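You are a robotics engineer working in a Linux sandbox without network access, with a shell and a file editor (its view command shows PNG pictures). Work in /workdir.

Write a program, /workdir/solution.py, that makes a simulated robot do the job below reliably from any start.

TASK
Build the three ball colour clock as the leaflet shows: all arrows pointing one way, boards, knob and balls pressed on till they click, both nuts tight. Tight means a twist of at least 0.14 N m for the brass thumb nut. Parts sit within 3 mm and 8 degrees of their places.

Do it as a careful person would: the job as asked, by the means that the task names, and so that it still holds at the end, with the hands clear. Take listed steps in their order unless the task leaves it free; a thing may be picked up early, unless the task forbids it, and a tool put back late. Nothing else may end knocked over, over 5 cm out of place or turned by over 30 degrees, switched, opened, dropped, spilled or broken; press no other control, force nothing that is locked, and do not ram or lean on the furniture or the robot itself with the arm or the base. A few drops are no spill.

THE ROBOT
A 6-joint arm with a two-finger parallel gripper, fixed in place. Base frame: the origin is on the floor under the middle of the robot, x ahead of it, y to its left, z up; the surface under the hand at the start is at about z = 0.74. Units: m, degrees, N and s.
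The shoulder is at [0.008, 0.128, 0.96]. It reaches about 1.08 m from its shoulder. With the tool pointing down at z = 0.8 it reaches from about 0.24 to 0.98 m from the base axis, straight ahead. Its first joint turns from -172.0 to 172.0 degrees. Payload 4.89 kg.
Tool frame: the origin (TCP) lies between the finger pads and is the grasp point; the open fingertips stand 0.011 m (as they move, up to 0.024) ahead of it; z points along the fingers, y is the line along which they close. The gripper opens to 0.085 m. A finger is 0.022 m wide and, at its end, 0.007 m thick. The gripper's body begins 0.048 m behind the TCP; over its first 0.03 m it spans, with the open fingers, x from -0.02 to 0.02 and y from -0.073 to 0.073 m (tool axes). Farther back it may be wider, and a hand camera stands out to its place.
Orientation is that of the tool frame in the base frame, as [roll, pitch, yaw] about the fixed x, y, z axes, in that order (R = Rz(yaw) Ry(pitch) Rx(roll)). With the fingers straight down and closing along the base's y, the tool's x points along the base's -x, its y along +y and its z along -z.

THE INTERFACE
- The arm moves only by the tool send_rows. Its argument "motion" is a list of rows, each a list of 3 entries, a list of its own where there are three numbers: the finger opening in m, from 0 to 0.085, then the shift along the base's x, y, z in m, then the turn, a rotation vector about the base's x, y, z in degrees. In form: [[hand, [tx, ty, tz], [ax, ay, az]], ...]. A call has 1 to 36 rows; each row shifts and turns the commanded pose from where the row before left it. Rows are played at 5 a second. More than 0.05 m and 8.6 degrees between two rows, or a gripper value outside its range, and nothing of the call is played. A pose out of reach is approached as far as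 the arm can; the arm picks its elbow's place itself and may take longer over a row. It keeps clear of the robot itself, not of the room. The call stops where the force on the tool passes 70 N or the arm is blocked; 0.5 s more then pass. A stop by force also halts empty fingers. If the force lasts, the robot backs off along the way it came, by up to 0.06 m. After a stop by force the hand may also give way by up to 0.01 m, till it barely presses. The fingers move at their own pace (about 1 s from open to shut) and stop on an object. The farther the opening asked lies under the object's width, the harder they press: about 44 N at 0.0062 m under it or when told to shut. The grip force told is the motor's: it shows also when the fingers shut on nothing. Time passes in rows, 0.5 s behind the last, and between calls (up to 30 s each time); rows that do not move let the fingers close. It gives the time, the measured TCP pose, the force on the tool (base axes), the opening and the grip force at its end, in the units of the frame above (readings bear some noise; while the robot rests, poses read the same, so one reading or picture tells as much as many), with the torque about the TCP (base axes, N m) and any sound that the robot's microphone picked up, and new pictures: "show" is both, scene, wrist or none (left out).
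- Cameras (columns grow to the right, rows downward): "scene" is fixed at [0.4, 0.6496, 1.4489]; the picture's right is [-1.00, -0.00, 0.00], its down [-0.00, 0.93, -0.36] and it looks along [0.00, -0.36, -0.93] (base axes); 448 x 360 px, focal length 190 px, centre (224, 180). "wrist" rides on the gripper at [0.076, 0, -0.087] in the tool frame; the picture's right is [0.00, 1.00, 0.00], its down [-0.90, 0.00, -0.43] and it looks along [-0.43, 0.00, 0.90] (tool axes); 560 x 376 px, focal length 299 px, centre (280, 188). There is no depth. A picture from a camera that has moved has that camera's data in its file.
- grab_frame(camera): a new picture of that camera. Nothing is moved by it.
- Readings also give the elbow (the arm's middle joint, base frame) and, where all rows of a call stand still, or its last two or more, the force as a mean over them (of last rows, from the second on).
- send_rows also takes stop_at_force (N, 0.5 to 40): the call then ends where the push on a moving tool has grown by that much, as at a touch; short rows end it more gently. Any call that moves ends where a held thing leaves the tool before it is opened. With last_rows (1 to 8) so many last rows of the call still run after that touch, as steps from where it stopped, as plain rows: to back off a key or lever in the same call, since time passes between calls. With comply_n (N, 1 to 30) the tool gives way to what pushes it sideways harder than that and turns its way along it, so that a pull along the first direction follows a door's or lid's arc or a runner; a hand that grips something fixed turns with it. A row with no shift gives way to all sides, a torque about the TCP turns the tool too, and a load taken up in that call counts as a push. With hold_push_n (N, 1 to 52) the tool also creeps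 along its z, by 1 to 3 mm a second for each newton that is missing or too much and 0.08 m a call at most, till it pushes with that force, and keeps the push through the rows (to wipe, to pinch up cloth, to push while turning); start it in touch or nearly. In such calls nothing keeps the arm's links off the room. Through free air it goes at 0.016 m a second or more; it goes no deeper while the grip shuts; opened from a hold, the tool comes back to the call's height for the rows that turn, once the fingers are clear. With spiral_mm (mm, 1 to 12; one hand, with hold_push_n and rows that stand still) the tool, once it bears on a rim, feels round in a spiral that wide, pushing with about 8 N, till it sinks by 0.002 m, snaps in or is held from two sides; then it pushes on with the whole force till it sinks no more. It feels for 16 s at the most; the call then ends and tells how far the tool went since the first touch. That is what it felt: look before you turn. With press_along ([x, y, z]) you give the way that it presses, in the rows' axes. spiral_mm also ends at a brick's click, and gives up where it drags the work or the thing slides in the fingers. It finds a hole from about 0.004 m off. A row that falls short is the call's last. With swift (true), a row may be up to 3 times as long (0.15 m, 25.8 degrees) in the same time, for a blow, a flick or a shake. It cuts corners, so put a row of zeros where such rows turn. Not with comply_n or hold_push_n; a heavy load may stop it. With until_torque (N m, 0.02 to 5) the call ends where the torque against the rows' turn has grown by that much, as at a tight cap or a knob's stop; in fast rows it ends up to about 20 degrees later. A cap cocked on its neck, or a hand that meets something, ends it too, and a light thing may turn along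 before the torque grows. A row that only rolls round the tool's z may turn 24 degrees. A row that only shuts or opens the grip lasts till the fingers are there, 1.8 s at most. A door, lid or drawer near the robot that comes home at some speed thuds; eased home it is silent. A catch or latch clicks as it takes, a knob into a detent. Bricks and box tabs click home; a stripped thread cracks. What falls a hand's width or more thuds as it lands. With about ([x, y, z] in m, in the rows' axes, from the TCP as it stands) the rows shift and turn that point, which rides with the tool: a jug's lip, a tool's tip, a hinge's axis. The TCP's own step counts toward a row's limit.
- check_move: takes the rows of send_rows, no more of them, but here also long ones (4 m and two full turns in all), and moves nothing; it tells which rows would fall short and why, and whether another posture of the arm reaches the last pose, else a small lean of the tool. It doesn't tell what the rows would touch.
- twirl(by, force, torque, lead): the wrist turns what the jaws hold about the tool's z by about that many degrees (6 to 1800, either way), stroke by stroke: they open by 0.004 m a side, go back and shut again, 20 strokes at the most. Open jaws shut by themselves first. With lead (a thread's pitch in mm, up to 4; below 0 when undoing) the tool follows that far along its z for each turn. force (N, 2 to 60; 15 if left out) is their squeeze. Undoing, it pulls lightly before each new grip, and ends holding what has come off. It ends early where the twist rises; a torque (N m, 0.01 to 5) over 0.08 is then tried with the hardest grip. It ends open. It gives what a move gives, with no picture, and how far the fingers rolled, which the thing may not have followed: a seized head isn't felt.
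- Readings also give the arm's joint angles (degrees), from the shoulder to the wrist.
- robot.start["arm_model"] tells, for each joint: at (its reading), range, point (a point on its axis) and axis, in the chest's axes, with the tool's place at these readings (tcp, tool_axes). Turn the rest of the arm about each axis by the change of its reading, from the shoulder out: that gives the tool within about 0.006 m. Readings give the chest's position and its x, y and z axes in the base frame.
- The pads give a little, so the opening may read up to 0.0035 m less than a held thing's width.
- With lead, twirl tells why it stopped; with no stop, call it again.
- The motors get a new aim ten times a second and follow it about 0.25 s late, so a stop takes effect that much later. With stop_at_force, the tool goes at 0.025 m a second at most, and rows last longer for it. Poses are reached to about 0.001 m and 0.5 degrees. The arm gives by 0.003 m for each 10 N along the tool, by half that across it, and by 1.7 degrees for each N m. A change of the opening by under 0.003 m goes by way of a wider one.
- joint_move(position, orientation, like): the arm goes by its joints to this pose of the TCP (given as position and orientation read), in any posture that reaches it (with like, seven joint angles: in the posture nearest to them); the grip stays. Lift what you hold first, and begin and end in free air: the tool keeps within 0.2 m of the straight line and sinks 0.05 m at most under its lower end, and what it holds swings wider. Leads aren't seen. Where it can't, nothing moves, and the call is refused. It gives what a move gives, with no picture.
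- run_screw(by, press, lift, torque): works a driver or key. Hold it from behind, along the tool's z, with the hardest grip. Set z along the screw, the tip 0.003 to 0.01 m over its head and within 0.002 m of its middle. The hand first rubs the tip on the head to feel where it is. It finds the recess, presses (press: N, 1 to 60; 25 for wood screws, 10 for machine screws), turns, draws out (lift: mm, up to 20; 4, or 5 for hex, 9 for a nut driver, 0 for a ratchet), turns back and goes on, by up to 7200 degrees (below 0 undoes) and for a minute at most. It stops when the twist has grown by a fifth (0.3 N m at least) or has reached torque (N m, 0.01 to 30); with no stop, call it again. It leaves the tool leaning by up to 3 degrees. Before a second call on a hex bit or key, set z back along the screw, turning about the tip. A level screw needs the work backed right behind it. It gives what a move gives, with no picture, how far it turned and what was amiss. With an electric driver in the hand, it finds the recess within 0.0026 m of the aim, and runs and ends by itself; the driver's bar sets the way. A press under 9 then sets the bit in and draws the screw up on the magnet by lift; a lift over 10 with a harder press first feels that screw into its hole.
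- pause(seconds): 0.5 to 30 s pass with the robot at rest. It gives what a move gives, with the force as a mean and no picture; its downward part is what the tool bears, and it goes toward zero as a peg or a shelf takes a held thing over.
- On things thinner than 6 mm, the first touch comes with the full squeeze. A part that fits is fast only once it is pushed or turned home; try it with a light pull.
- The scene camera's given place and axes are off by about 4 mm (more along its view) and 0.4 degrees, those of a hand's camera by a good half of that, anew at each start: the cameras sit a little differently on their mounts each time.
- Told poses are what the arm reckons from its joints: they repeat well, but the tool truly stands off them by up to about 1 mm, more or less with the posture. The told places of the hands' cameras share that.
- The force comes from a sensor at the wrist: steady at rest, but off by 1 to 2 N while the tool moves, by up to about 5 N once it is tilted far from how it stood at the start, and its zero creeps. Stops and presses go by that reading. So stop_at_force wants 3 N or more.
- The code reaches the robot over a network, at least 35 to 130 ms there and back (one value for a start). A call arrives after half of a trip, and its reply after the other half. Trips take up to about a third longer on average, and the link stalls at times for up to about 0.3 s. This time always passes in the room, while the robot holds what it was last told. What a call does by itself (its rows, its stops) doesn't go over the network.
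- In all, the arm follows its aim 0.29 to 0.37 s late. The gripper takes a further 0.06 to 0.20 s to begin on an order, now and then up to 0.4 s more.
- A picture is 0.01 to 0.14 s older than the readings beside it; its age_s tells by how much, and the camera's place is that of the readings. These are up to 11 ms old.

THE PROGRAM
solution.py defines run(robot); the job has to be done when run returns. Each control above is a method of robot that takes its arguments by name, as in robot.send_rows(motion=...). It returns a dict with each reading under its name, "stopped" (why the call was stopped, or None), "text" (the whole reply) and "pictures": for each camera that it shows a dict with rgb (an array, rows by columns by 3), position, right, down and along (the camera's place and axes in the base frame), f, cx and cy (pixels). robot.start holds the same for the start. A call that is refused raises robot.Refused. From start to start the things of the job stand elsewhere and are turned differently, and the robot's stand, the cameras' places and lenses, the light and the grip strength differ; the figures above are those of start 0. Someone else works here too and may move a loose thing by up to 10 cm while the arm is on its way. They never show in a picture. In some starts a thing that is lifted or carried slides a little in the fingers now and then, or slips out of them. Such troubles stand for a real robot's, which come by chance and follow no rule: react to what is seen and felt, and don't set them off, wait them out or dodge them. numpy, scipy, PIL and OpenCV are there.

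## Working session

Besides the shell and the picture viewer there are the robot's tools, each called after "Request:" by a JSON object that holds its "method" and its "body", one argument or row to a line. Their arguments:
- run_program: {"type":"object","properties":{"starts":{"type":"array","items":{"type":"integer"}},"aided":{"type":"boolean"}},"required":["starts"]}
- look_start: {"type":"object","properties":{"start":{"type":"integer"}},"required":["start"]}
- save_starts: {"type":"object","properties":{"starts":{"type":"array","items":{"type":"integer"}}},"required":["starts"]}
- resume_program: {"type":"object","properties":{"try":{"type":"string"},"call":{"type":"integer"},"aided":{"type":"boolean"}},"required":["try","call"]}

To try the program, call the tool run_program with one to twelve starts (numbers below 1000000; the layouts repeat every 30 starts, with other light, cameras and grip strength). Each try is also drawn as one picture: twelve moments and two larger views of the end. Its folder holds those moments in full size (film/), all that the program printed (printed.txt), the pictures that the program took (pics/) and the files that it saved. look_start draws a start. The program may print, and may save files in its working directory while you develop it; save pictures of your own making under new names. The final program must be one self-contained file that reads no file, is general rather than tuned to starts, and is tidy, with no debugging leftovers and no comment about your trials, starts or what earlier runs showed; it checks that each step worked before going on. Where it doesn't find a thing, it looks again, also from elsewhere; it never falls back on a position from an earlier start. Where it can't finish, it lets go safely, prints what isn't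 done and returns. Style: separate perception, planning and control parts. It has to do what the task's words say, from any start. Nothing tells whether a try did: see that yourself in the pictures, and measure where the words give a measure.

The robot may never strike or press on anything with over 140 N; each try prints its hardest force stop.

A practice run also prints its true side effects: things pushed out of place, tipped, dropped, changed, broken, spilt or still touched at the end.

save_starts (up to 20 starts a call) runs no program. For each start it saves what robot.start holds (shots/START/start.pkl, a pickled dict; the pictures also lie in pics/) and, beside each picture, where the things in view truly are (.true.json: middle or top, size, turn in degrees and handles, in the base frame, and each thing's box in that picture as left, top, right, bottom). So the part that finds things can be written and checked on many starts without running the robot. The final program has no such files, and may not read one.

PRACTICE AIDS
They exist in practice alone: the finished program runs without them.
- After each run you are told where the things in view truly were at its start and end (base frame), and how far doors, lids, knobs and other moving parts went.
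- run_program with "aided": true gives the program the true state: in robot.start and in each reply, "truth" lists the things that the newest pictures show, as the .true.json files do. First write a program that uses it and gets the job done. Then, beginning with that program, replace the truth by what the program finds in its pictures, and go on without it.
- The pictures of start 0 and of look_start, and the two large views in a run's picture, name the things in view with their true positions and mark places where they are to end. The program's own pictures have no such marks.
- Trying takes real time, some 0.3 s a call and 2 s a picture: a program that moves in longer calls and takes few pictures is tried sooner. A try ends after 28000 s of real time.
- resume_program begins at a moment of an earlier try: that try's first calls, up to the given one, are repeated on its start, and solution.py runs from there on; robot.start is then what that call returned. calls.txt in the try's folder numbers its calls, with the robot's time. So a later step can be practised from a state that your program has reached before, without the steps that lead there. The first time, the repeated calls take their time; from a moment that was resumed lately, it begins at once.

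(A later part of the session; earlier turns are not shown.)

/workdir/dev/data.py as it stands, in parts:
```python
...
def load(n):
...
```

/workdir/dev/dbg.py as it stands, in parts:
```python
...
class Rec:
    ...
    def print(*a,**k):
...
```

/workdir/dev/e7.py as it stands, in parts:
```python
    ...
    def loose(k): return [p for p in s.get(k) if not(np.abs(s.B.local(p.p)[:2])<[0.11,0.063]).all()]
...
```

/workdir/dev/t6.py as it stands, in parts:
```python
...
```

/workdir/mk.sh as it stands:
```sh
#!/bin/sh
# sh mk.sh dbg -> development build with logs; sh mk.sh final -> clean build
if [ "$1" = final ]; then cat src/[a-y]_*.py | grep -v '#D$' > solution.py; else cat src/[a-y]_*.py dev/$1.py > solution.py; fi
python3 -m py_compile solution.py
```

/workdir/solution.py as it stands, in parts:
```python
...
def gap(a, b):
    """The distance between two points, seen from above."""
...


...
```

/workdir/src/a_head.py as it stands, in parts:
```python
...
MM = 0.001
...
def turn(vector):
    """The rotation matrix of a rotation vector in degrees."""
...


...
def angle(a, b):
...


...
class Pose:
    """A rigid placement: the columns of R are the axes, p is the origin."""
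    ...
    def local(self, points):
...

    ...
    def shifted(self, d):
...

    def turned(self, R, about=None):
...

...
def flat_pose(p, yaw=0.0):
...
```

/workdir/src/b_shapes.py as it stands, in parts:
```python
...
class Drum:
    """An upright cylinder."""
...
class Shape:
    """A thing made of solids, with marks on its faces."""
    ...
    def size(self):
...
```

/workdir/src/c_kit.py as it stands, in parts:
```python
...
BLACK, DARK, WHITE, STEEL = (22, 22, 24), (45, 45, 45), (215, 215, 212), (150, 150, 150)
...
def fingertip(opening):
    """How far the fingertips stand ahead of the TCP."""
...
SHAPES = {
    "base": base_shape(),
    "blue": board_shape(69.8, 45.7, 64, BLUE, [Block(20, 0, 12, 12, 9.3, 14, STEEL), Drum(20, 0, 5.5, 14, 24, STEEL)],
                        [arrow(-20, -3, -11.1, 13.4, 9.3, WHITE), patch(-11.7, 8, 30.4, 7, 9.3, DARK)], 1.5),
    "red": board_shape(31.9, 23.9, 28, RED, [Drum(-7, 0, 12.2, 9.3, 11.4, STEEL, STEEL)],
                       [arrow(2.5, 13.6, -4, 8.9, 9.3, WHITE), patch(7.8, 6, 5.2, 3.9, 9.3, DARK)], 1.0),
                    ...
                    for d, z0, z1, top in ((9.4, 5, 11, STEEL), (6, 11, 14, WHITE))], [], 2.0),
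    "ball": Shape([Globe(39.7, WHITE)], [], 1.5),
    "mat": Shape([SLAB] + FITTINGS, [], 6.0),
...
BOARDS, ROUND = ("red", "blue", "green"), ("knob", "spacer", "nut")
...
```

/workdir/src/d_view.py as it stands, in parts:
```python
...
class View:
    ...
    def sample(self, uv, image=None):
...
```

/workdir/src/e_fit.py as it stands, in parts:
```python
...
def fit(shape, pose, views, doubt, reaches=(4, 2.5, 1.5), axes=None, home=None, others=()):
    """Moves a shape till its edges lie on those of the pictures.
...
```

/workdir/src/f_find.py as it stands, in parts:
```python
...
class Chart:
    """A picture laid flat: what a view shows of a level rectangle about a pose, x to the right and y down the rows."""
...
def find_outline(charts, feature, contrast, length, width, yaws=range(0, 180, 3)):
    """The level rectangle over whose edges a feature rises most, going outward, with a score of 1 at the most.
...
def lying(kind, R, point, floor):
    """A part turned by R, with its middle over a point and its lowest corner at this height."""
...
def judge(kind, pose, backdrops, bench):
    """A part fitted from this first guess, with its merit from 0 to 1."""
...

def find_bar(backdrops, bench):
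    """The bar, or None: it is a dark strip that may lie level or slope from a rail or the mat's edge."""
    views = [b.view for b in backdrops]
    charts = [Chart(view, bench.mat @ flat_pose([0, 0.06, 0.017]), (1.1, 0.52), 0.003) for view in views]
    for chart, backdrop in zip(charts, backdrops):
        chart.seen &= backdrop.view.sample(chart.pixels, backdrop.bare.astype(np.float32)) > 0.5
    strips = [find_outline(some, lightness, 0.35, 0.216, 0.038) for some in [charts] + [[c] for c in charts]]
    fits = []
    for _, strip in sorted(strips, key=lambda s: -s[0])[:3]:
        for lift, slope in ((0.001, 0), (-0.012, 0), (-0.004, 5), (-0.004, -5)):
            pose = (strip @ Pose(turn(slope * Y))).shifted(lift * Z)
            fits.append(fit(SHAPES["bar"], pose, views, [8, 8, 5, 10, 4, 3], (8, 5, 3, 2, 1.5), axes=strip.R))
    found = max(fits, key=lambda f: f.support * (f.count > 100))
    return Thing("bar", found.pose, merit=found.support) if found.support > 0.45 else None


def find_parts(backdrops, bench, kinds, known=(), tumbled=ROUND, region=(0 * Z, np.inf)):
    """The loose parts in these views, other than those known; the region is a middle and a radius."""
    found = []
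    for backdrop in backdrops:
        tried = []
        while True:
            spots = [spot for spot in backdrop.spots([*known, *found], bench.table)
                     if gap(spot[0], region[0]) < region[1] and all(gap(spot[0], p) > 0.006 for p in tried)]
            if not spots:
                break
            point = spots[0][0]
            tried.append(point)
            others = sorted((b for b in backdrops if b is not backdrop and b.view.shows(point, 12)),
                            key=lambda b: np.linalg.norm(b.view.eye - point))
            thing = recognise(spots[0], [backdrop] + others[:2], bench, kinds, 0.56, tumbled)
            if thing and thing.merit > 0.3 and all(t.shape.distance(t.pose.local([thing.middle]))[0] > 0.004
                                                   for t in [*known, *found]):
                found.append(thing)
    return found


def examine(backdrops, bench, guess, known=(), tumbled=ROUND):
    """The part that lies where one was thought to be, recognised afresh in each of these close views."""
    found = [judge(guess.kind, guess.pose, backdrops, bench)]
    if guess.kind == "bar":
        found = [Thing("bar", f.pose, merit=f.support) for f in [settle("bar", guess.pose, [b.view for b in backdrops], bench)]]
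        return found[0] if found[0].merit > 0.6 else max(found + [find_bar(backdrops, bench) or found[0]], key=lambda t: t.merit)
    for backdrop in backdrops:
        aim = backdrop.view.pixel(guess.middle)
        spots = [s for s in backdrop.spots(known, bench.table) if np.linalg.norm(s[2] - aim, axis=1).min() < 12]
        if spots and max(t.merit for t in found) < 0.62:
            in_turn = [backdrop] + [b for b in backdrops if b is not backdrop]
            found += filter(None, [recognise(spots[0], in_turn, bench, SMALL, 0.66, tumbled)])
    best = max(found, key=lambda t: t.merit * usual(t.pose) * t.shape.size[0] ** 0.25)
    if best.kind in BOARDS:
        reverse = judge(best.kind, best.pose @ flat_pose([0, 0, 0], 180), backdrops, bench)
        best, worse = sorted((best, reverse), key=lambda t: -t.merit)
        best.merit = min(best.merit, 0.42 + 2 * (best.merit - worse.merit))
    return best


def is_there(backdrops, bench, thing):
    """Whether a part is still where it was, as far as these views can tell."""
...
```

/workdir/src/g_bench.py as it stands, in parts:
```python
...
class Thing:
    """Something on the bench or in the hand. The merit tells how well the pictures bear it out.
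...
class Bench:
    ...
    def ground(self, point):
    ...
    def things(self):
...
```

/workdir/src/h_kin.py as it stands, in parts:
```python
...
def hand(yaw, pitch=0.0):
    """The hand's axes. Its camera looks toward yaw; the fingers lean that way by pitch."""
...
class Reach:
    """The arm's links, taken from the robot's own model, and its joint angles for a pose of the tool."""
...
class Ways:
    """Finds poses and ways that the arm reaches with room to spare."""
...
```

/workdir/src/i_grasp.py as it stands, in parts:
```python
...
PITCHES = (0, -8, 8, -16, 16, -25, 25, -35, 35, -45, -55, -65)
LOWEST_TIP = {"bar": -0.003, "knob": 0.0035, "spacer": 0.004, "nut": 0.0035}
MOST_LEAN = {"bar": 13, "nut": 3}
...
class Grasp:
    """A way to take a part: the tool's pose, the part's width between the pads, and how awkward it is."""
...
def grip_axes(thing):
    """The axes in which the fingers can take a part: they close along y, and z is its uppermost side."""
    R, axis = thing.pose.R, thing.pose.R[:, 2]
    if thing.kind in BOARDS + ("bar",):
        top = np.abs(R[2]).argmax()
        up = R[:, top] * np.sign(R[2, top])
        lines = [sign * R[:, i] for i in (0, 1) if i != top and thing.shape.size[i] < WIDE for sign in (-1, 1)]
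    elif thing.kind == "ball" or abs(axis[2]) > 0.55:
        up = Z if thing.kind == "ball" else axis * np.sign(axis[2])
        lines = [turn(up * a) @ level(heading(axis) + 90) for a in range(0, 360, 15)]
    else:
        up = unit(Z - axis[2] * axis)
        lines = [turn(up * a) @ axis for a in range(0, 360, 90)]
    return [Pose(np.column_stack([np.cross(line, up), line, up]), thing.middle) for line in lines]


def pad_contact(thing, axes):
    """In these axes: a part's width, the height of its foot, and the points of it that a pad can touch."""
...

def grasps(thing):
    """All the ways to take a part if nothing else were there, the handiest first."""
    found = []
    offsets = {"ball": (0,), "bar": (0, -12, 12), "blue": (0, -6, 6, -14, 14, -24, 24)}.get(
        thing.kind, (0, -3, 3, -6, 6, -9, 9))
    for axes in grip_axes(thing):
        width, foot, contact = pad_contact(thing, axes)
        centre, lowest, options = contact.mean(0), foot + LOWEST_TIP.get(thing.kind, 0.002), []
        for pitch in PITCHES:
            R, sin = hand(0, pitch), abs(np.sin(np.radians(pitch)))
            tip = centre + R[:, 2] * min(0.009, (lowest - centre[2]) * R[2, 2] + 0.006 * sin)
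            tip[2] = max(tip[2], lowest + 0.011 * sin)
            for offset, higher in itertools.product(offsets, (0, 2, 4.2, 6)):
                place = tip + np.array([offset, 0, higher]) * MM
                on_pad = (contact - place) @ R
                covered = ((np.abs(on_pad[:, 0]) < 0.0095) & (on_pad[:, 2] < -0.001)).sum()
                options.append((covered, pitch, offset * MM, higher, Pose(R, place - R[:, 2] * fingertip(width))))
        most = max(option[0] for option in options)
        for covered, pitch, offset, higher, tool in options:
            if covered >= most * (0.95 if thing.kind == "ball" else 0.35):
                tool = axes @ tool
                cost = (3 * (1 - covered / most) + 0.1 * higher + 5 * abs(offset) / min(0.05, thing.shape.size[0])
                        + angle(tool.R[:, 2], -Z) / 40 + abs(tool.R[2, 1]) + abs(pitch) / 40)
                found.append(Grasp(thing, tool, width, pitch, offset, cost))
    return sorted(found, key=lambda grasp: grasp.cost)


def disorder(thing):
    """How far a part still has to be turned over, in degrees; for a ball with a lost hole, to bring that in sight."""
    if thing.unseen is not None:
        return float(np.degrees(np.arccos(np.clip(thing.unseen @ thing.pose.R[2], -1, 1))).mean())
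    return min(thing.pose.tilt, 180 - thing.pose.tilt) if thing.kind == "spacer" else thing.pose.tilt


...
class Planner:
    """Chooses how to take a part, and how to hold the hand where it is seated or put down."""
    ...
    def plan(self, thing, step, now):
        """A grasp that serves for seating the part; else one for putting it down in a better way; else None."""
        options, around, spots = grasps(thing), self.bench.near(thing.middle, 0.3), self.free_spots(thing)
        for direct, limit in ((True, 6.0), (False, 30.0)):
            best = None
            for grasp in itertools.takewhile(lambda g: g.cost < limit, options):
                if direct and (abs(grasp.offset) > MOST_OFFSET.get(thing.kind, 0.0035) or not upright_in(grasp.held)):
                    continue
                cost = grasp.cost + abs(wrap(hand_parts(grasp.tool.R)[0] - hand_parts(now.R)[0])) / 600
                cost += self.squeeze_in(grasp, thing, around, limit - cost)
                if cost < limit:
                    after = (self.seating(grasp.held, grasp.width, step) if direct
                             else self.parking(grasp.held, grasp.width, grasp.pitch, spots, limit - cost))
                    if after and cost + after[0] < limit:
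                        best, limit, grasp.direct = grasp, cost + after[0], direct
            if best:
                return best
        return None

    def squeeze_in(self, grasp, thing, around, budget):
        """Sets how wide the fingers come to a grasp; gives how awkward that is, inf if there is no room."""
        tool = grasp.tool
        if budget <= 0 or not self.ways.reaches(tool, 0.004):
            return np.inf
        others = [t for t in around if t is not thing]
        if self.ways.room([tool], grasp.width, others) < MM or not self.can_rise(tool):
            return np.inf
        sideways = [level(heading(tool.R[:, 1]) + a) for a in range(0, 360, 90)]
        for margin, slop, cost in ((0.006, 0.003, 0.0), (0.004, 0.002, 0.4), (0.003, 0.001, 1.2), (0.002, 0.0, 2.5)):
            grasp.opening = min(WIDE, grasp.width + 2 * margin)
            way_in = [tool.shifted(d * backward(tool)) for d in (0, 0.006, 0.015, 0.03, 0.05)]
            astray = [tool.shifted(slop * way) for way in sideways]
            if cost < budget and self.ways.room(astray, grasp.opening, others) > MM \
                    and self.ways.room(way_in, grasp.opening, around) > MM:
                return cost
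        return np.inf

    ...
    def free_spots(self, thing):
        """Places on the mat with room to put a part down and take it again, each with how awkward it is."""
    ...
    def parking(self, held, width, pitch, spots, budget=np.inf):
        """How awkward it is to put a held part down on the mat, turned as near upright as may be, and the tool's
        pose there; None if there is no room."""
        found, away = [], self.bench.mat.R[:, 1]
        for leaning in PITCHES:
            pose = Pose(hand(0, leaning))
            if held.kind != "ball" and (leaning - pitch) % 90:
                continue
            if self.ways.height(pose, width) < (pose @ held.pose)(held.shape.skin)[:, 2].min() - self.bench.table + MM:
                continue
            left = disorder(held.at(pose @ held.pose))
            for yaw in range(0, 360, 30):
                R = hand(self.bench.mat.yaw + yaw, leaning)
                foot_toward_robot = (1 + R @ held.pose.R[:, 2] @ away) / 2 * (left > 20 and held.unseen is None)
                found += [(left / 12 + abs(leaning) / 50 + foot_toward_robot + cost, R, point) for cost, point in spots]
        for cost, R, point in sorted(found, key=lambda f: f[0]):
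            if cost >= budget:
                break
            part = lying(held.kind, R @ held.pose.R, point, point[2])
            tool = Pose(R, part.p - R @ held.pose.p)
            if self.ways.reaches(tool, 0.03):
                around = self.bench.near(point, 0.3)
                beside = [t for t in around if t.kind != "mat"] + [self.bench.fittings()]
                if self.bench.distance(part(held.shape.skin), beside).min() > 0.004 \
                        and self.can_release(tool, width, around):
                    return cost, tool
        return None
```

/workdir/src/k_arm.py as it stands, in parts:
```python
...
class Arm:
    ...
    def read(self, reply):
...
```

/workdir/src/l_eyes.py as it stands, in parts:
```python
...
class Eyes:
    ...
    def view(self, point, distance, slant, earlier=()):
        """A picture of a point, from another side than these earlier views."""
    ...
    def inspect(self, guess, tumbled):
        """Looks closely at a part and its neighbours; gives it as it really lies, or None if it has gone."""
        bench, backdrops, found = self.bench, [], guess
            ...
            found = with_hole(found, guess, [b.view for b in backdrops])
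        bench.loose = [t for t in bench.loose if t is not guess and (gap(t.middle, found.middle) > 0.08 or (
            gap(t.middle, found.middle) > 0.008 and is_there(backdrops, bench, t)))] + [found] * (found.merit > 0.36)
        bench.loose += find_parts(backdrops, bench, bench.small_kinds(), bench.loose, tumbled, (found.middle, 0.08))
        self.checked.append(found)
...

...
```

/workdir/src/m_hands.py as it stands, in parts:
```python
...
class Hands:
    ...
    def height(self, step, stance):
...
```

```bash
cd /workdir/dev; cat > t7.py <<'E'
from t2 import *
d=load(29); start=pickle.load(open(f'/workdir/shots/29/start.pkl','rb')); reach=Reach(start); b=d.bench
P=Planner(Ways(b,reach))
for kind in('spacer','nut'):
  t=Thing(kind,lying(kind,turn(Z*30)@turn(90*X),b.mat([0.2,-0.05,0]),0.748)); b.loose=[t]; S=P.free_spots(t); print([(round(c,2),b.mat.local(p)[:2].round(2)) for c,p in S[:4]])
  n=0
  for g in grasps(t):
    if g.pitch in(35,-55) and abs(g.tool.R[:,1]@t.pose.R[:,2])<0.1:
        lean=g.pitch-90*np.sign(g.pitch); pose=Pose(hand(0,lean)); cl=P.ways.height(pose,g.width)+b.table-(pose@g.held.pose)(t.shape.skin)[:,2].min()
        if cl>0.001 and n<8: n+=1; print(kind,g.pitch,g.offset,round(g.cost,2),round(cl*1000,1),round(disorder(g.held.at(pose@g.held.pose))),P.squeeze_in(g,t,b.things(),9),(P.parking(g.held,g.width,g.pitch,S) or [None])[0])
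E
export OMP_NUM_THREADS=1 OPENBLAS_NUM_THREADS=1; python3 t7.py
```

```text
[(np.float64(0.0), array([ 0.15, -0.09])), (np.float64(0.0), array([ 0.2 , -0.09])), (np.float64(0.01), array([ 0.24, -0.09])), (np.float64(0.02), array([ 0.  , -0.09]))]
[(np.float64(0.0), array([ 0.15, -0.09])), (np.float64(0.0), array([ 0.2 , -0.09])), (np.float64(0.01), array([ 0.24, -0.09])), (np.float64(0.02), array([ 0.  , -0.09]))]
nut -55 0.006 6.1 1.4 0 0.0 0.7
```

```bash
cd /workdir && cat > dev/ed.py <<'E'
def edit(f,pairs):
    f='/workdir/src/'+f; s=open(f).read()
    for a,b in pairs:
        assert a in s,(f,a)
        s=s.replace(a,b)
    open(f,'w').write(s)
def block(f,a,b,new):
    f='/workdir/src/'+f; s=open(f).read(); i=s.index(a); j=s.index(b,i) if b else len(s)
    open(f,'w').write(s[:i]+new+s[j:])
E
cd dev && python3 - <<'E'
from ed import *
block('i_grasp.py','def grasps(thing)','def disorder','''def grasps(thing, handle=None):
    """All the ways to take a part, or a handle on it, if nothing else were there; the handiest first."""
    found, handle = [], handle or thing
    offsets = OFFSETS.get(handle.kind, (0, -3, 3, -6, 6, -9, 9))
    spare = LOWEST_TIP.get(handle.kind, 0.002) if handle.pose.tilt < 60 else 0.0016
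    for axes in grip_axes(handle):
        width, foot, contact = pad_contact(handle, axes)
        centre, lowest, options = contact.mean(0), foot + spare, []
        for pitch in PITCHES:
            R, sin = hand(0, pitch), abs(np.sin(np.radians(pitch)))
            tip = centre + R[:, 2] * min(0.009, (lowest - centre[2]) * R[2, 2] + 0.006 * sin)
            tip[2] = max(tip[2], lowest + 0.011 * sin)
            for offset, higher in itertools.product(offsets, (0, 1.5, 3, 4.5, 6)):
                place = tip + np.array([offset, 0, higher]) * MM
                on_pad = (contact - place) @ R
                covered = ((np.abs(on_pad[:, 0]) < 0.0095) & (on_pad[:, 2] < -0.001)).sum()
                options.append((covered, pitch, offset * MM, higher, Pose(R, place - R[:, 2] * fingertip(width))))
        most = max(option[0] for option in options)
        for covered, pitch, offset, higher, tool in options:
            if covered >= most * (0.95 if thing.kind == "ball" else 0.3):
                tool = axes @ tool
                cost = (3 * (1 - covered / most) + 0.1 * higher + 5 * abs(offset) / min(0.05, thing.shape.size[0])
                        + angle(tool.R[:, 2], -Z) / 40 + abs(tool.R[2, 1]) + abs(pitch) / 40)
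                found.append(Grasp(thing, tool, width, pitch, offset, cost))
    return sorted(found, key=lambda grasp: grasp.cost)


''')
edit('i_grasp.py',[
('LOWEST_TIP = {"bar": -0.003, "knob": 0.0035, "spacer": 0.004, "nut": 0.0035}','OFFSETS = {"ball": (0,), "peg": (0,), "bar": (0, -12, 12), "blue": (0, -6, 6, -14, 14, -24, 24)}\nLOWEST_TIP = {"bar": -0.003, "peg": 0.0014, "knob": 0.0035, "spacer": 0.004, "nut": 0.0035}'),
("left / 12","left / 8"),
('''        for direct, limit in ((True, 6.0), (False, 30.0)):
            best = None
''','''        for direct, limit in ((True, 6.0), (False, 30.0)):
            best = None
            if thing.kind == "bar" and not direct:
                options = grasps(thing, Thing("peg", thing.pose))
'''),
('''    if thing.kind in BOARDS + ("bar",):''','''    if thing.kind in BOARDS + ("bar", "peg"):'''),
('''        others = [t for t in around if t is not thing]
''','''        others = [t for t in around if t is not thing]
'''),
])
edit('c_kit.py',[('''    "ball": Shape(''','''    "peg": Shape([Drum(0, 0, 9.4, 5, 11, STEEL)], [], 0.5),
    "ball": Shape(''')])
block('f_find.py','def find_bar(','def find_parts','''def settle_bar(pose, views, bench):
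    """Fits the bar from several rolls about its length, and lays it flat if it lies so."""
    shape = SHAPES["bar"]
    rough = fit(shape, pose, views, [6, 6, 4, 8, 3, 3], (8, 5, 3), axes=pose.R).pose
    rolled = [rough.turned(turn(roll * rough.R[:, 0]), rough(0.003 * Z)) for roll in (0, -9, 9, -17, 17)]
    found = max((fit(shape, p, views, [3, 3, 2, 3, 2, 2], (3, 2, 1.5), axes=p.R) for p in rolled), key=lambda f: f.support)
    flat = lying("bar", turn(Z * found.pose.yaw), found.pose(shape.middle), bench.ground(found.pose.p))
    if found.pose.tilt < 2.5 and abs(flat.p[2] - found.pose.p[2]) < 0.002:
        found = fit(shape, flat, views, [3, 3, 0.03, 0.01, 0.01, 2], (2.5, 1.5))
    return Thing("bar", found.pose, merit=found.support * (found.count > 100))


def find_bar(backdrops, bench):
    """The bar, or None: it is a dark strip that may lie level or slope from a rail or the mat's edge."""
    views = [b.view for b in backdrops]
    charts = [Chart(view, bench.mat @ flat_pose([0, 0.06, 0.017]), (1.1, 0.52), 0.003) for view in views]
    for chart, backdrop in zip(charts, backdrops):
        chart.seen &= backdrop.view.sample(chart.pixels, backdrop.bare.astype(np.float32)) > 0.5
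    strips = [find_outline(some, lightness, 0.35, 0.216, 0.038) for some in [charts] + [[c] for c in charts]]
    fits = []
    for _, strip in sorted(strips, key=lambda s: -s[0])[:3]:
        for lift, slope in ((0.001, 0), (-0.012, 0), (-0.004, 5), (-0.004, -5)):
            pose = (strip @ Pose(turn(slope * Y))).shifted(lift * Z)
            fits.append(fit(SHAPES["bar"], pose, views, [8, 8, 5, 10, 4, 3], (8, 5, 3, 2, 1.5), axes=strip.R))
    found = settle_bar(max(fits, key=lambda f: f.support * (f.count > 100)).pose, views, bench)
    return found if found.merit > 0.4 else None


''')
block('f_find.py','def examine(','    for backdrop in backdrops:\n        aim','''def examine(backdrops, bench, guess, known=(), tumbled=ROUND):
    """The part that lies where one was thought to be, recognised afresh in each of these close views."""
    if guess.kind == "bar":
        bar = settle_bar(guess.pose, [b.view for b in backdrops], bench)
        return bar if bar.merit > 0.55 else max(bar, find_bar(backdrops, bench) or bar, key=lambda t: t.merit)
    found = [judge(guess.kind, guess.pose, backdrops, bench)]
''')
E
export OMP_NUM_THREADS=1 OPENBLAS_NUM_THREADS=1; python3 t6.py 7 9 10 19 22 29; cd ..; sh mk.sh dbg
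```

```text
7 ['red  tilt 18 p0 o3 c1.1 m6 0s', 'green  tilt 0 p-16 o0 c2.0 m6 0s', 'green  tilt 0 p-25 o0 c2.9 m6 0s', 'bar  tilt 0 p0 o0 c1.8 m6 0s', 'nut  tilt 0 p0 o0 c0.0 m6 3s']
9 ['blue  tilt 9 p-8 o0 c1.6 m6 0s', 'green  tilt 0 p-8 o0 c2.8 m6 0s', 'nut STAGE tilt 90 p0 o0 c0.0 m6 16s']
10 ['spacer STAGE tilt 88 p0 o0 c0.3 m6 4s', 'bar  tilt 17 p-8 o0 c2.5 m6 0s', 'nut  tilt 5 p0 o0 c0.2 m6 3s']
19 ['green  tilt 0 p8 o-3 c3.4 m6 1s', 'bar STAGE tilt 0 p0 o0 c0.0 m6 0s', 'nut  tilt 17 p0 o0 c1.6 m6 1s']
22 ['red  tilt 0 p-16 o3 c3.4 m4 1s', 'bar  tilt 17 p0 o0 c2.5 m6 0s', 'nut STAGE tilt 90 p-8 o0 c2.4 m6 5s']
29 ['spacer STAGE tilt 90 p25 o-6 c5.2 m6 12s', 'bar  tilt 13 p0 o0 c1.6 m6 0s']
```

Request:
{"method": "run_program", "body": {
  "starts": [5,6],
  "aided": true
}}

```text
start 5: the program ran to its end; ended at 64 s after 27 calls; force stops 0; side effects: none; picture: runs/019_start5/film.png
truly, at the start (base frame, m): clock kit base middle [0.42, 0.431, 0.769], turned -45.0 degrees; black ball bar middle [0.327, 0.338, 0.765], turned -45.0 degrees; cream spacer middle [0.261, 0.479, 0.757], turned 90.0 degrees; cream spacer middle [0.16, 0.553, 0.757], turned -45.0 degrees; blue controller board middle [0.296, 0.558, 0.76], turned -90.0 degrees; red timekeeper board middle [0.198, 0.356, 0.746], turned -98.0 degrees; green lamp board middle [0.281, 0.274, 0.747], turned -130.0 degrees; green lamp board middle [0.135, 0.675, 0.747], turned 82.0 degrees; green lamp board middle [0.122, 0.446, 0.752], turned -65.0 degrees; orange setting knob middle [0.194, 0.537, 0.755], turned 172.0 degrees; brass thumb nut middle [0.715, 0.283, 0.747], turned -177.0 degrees; white diffuser ball middle [0.563, 0.126, 0.768], turned -130.0 degrees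; white diffuser ball middle [0.605, 0.205, 0.768], turned 86.0 degrees; white diffuser ball middle [0.519, 0.233, 0.768], turned -166.0 degrees; grey project board middle [0.385, 0.396, 0.749], turned -45.0 degrees
truly, at the end (base frame, m): clock kit base middle [0.42, 0.431, 0.769], turned -45.0 degrees; black ball bar middle [0.327, 0.338, 0.765], turned -45.0 degrees; cream spacer middle [0.261, 0.479, 0.757], turned 90.0 degrees; cream spacer middle [0.16, 0.553, 0.757], turned -45.0 degrees; blue controller board middle [0.296, 0.558, 0.76], turned -90.0 degrees; red timekeeper board middle [0.198, 0.356, 0.746], turned -98.0 degrees; green lamp board middle [0.281, 0.274, 0.747], turned -130.0 degrees; green lamp board middle [0.135, 0.675, 0.747], turned 82.0 degrees; green lamp board middle [0.122, 0.446, 0.752], turned -65.0 degrees; orange setting knob middle [0.194, 0.537, 0.755], turned 172.0 degrees; brass thumb nut middle [0.715, 0.283, 0.747], turned -177.0 degrees; white diffuser ball middle [0.563, 0.126, 0.768], turned -130.0 degrees; white diffuser ball middle [0.605, 0.205, 0.768], turned 86.0 degrees; white diffuser ball middle [0.519, 0.233, 0.768], turned -166.0 degrees; grey project board middle [0.385, 0.396, 0.749], turned -45.0 degrees; colour clock leaflet middle [0.562, 0.641, 0.873], turned -33.0 degrees
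Traceback (most recent call last):
  File "solution.py", line 2032, in run
    try: _run(rec)
         ~~~~^^^^^
  File "solution.py", line 1998, in run
    left = job.build(scene)
  File "solution.py", line 1984, in build
    self.fit(step)
    ~~~~~~~~^^^^^^
  File "solution.py", line 1944, in fit
    stance = self.take(step)
  File "solution.py", line 1928, in take
    thing = self.eyes.find(step.kind, self.tumbled)
  File "solution.py", line 1693, in find
    found = self.inspect(suspects[0], tumbled)
  File "solution.py", line 1678, in inspect
    gap(t.middle, found.middle) > 0.008 and is_there(backdrops, bench, t)))] + [found] * (found.merit > 0.36)
                                                                               ~~~~~~~~^~~~~~~~~~~~~~~~~~~~~~
TypeError: can't multiply sequence by non-int of type 'numpy.bool'

cpu 13 calls 27

start 6: the program ran to its end; ended at 78 s after 29 calls; force stops 0; side effects: none; picture: runs/019_start6/film.png
truly, at the start (base frame, m): clock kit base middle [0.526, 0.608, 0.769], turned -45.0 degrees; black ball bar middle [0.433, 0.515, 0.765], turned -45.0 degrees; cream spacer middle [0.425, 0.388, 0.749], turned 165.0 degrees; cream spacer middle [0.367, 0.446, 0.749], turned 37.0 degrees; blue controller board middle [0.369, 0.774, 0.76], turned -39.0 degrees; red timekeeper board middle [0.361, 0.885, 0.754], turned -153.0 degrees; green lamp board middle [0.164, 0.782, 0.747], turned -24.0 degrees; green lamp board middle [0.231, 0.894, 0.747], turned -102.0 degrees; green lamp board middle [0.532, 0.741, 0.751], turned -45.0 degrees; orange setting knob middle [0.309, 0.528, 0.747], turned -41.0 degrees; brass thumb nut middle [0.299, 0.602, 0.755], turned -134.0 degrees; brass thumb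 nut middle [0.564, 0.344, 0.755], turned -45.0 degrees; white diffuser ball middle [0.518, 0.302, 0.76], turned 155.0 degrees; white diffuser ball middle [0.464, 0.348, 0.76], turned -129.0 degrees; white diffuser ball middle [0.652, 0.506, 0.768], turned -144.0 degrees
truly, at the end (base frame, m): clock kit base middle [0.526, 0.608, 0.769], turned -45.0 degrees; black ball bar middle [0.433, 0.515, 0.765], turned -45.0 degrees; blue controller board middle [0.369, 0.774, 0.76], turned -39.0 degrees; red timekeeper board middle [0.361, 0.885, 0.754], turned -153.0 degrees; green lamp board middle [0.164, 0.782, 0.747], turned -24.0 degrees; green lamp board middle [0.231, 0.894, 0.747], turned -102.0 degrees; brass thumb nut middle [0.564, 0.344, 0.755], turned -45.0 degrees; white diffuser ball middle [0.518, 0.302, 0.76], turned 155.0 degrees; white diffuser ball middle [0.464, 0.348, 0.76], turned -129.0 degrees; white diffuser ball middle [0.652, 0.506, 0.768], turned -144.0 degrees; colour clock leaflet middle [0.697, 0.821, 0.873], turned -37.0 degrees; grey project board middle [0.491, 0.573, 0.749], turned -45.0 degrees
Traceback (most recent call last):
  File "solution.py", line 2032, in run
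    try: _run(rec)
         ~~~~^^^^^
  File "solution.py", line 1998, in run
    left = job.build(scene)
  File "solution.py", line 1984, in build
    self.fit(step)
    ~~~~~~~~^^^^^^
  File "solution.py", line 1944, in fit
    stance = self.take(step)
  File "solution.py", line 1928, in take
    thing = self.eyes.find(step.kind, self.tumbled)
  File "solution.py", line 1693, in find
    found = self.inspect(suspects[0], tumbled)
  File "solution.py", line 1678, in inspect
    gap(t.middle, found.middle) > 0.008 and is_there(backdrops, bench, t)))] + [found] * (found.merit > 0.36)
                                                                               ~~~~~~~~^~~~~~~~~~~~~~~~~~~~~~
TypeError: can't multiply sequence by non-int of type 'numpy.bool'

cpu 9 calls 29
```

```bash
cd /workdir/dev && python3 - <<'E'
from ed import *
edit('l_eyes.py',[('''        bench.loose = [t for t in bench.loose if t is not guess and (gap(t.middle, found.middle) > 0.08 or (
            gap(t.middle, found.middle) > 0.008 and is_there(backdrops, bench, t)))] + [found] * (found.merit > 0.36)
''','''        others = [t for t in bench.loose if t is not guess and gap(t.middle, found.middle) > 0.008]
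        bench.loose = [t for t in others if gap(t.middle, found.middle) > 0.08 or is_there(backdrops, bench, t)]
        if found.merit > 0.36:
            bench.loose.append(found)
''')])
E
cd ..; sh mk.sh dbg; wc -l solution.py; cat runs/019_start5/log.txt
```

```text
2038 solution.py
calib [419.89 431.22 747.76] -44.98 0.04 [0.92 0.88 0.75 0.87 0.78] [0.77 0.43 6.27]
stock [('bar', 0.71, 0), ('ball', np.float32(0.66), 0), ('blue', np.float32(0.78), 0), ('ball', np.float32(0.69), 0), ('green', np.float32(0.72), 0), ('nut', np.float32(0.88), 0), ('nut', np.float32(0.74), 0), ('green', np.float32(0.73), 0), ('green', np.float32(0.76), 22), ('knob', np.float32(0.84), 0), ('knob', np.float32(0.51), 90), ('spacer', np.float32(0.8), 0), ('spacer', np.float32(0.78), 0), ('ball', np.float32(0.82), 0)]
red board t = 43.8 call 23
  inspect knob -> red 0.76 tilt 3 T: [-0.3  0.2  0.2] yaw -0 tilt 0
>>> Traceback (most recent call last):
  File "solution.py", line 2032, in run
    try: _run(rec)
         ~~~~^^^^^
  File "solution.py", line 1998, in run
    left = job.build(scene)
  File "solution.py", line 1984, in build
    self.fit(step)
    ~~~~~~~~^^^^^^
  File "solution.py", line 1944, in fit
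    stance = self.take(step)
  File "solution.py", line 1928, in take
    thing = self.eyes.find(step.kind, self.tumbled)
  File "solution.py", line 1693, in find
    found = self.inspect(suspects[0], tumbled)
  File "solution.py", line 1678, in inspect
    gap(t.middle, found.middle) > 0.008 and is_there(backdrops, bench, t)))] + [found] * (found.merit > 0.36)
                                                                               ~~~~~~~~^~~~~~~~~~~~~~~~~~~~~~
TypeError: can't multiply sequence by non-int of type 'numpy.bool'

>>> cpu 13 calls 27
```

Request:
{"method": "run_program", "body": {
  "starts": [5,6],
  "aided": true
}}

```text
start 5: the program ran to its end; ended at 1595 s after 619 calls; force stops 0; side effects: none; picture: runs/020_start5/film.png
truly, at the start (base frame, m): clock kit base middle [0.42, 0.431, 0.769], turned -45.0 degrees; black ball bar middle [0.327, 0.338, 0.765], turned -45.0 degrees; cream spacer middle [0.261, 0.479, 0.757], turned 90.0 degrees; cream spacer middle [0.16, 0.553, 0.757], turned -45.0 degrees; blue controller board middle [0.296, 0.558, 0.76], turned -90.0 degrees; red timekeeper board middle [0.198, 0.356, 0.746], turned -98.0 degrees; green lamp board middle [0.281, 0.274, 0.747], turned -130.0 degrees; green lamp board middle [0.135, 0.675, 0.747], turned 82.0 degrees; green lamp board middle [0.122, 0.446, 0.752], turned -65.0 degrees; orange setting knob middle [0.194, 0.537, 0.755], turned 172.0 degrees; brass thumb nut middle [0.715, 0.283, 0.747], turned -177.0 degrees; white diffuser ball middle [0.563, 0.126, 0.768], turned -130.0 degrees; white diffuser ball middle [0.605, 0.205, 0.768], turned 86.0 degrees; white diffuser ball middle [0.519, 0.233, 0.768], turned -166.0 degrees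; grey project board middle [0.385, 0.396, 0.749], turned -45.0 degrees
truly, at the end (base frame, m): clock kit base middle [0.419, 0.431, 0.769], turned -45.0 degrees; black ball bar middle [0.44, 0.453, 0.782], turned -45.0 degrees; blue controller board middle [0.372, 0.433, 0.77], turned -45.0 degrees; red timekeeper board middle [0.44, 0.366, 0.764], turned -45.0 degrees; orange setting knob middle [0.386, 0.419, 0.78], turned 81.0 degrees; brass thumb nut middle [0.509, 0.385, 0.788], turned 72.0 degrees; brass thumb nut middle [0.372, 0.52, 0.788], turned -86.0 degrees; white diffuser ball middle [0.473, 0.42, 0.801], turned 47.0 degrees; white diffuser ball middle [0.408, 0.485, 0.801], turned 137.0 degrees; white diffuser ball middle [0.44, 0.453, 0.801], turned -60.0 degrees; grey project board middle [0.385, 0.396, 0.749], turned -45.0 degrees; colour clock leaflet middle [0.562, 0.641, 0.873], turned -33.0 degrees
left nut: the part slipped out of the fingers
right ball: the part doesn't go on
The clock is built.
cpu 75 calls 619

start 6: the program ran to its end; ended at 1279 s after 509 calls; force stops 0; side effects: none; picture: runs/020_start6/film.png
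truly, at the start (base frame, m): clock kit base middle [0.526, 0.608, 0.769], turned -45.0 degrees; black ball bar middle [0.433, 0.515, 0.765], turned -45.0 degrees; cream spacer middle [0.425, 0.388, 0.749], turned 165.0 degrees; cream spacer middle [0.367, 0.446, 0.749], turned 37.0 degrees; blue controller board middle [0.369, 0.774, 0.76], turned -39.0 degrees; red timekeeper board middle [0.361, 0.885, 0.754], turned -153.0 degrees; green lamp board middle [0.164, 0.782, 0.747], turned -24.0 degrees; green lamp board middle [0.231, 0.894, 0.747], turned -102.0 degrees; green lamp board middle [0.532, 0.741, 0.751], turned -45.0 degrees; orange setting knob middle [0.309, 0.528, 0.747], turned -41.0 degrees; brass thumb nut middle [0.299, 0.602, 0.755], turned -134.0 degrees; brass thumb nut middle [0.564, 0.344, 0.755], turned -45.0 degrees; white diffuser ball middle [0.518, 0.302, 0.76], turned 155.0 degrees; white diffuser ball middle [0.464, 0.348, 0.76], turned -129.0 degrees; white diffuser ball middle [0.652, 0.506, 0.768], turned -144.0 degrees
truly, at the end (base frame, m): clock kit base middle [0.526, 0.608, 0.769], turned -45.0 degrees; black ball bar middle [0.547, 0.629, 0.782], turned -45.0 degrees; blue controller board middle [0.478, 0.61, 0.77], turned -45.0 degrees; red timekeeper board middle [0.546, 0.543, 0.764], turned -45.0 degrees; orange setting knob middle [0.493, 0.596, 0.78], turned -61.0 degrees; brass thumb nut middle [0.479, 0.697, 0.788], turned 41.0 degrees; brass thumb nut middle [0.615, 0.561, 0.788], turned 89.0 degrees; white diffuser ball middle [0.547, 0.629, 0.801], turned -14.0 degrees; white diffuser ball middle [0.515, 0.661, 0.801], turned 75.0 degrees; white diffuser ball middle [0.58, 0.596, 0.801], turned 102.0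 degrees; grey project board middle [0.491, 0.573, 0.749], turned -45.0 degrees; colour clock leaflet middle [0.697, 0.821, 0.873], turned -37.0 degrees
The clock is built.
cpu 43 calls 509
```

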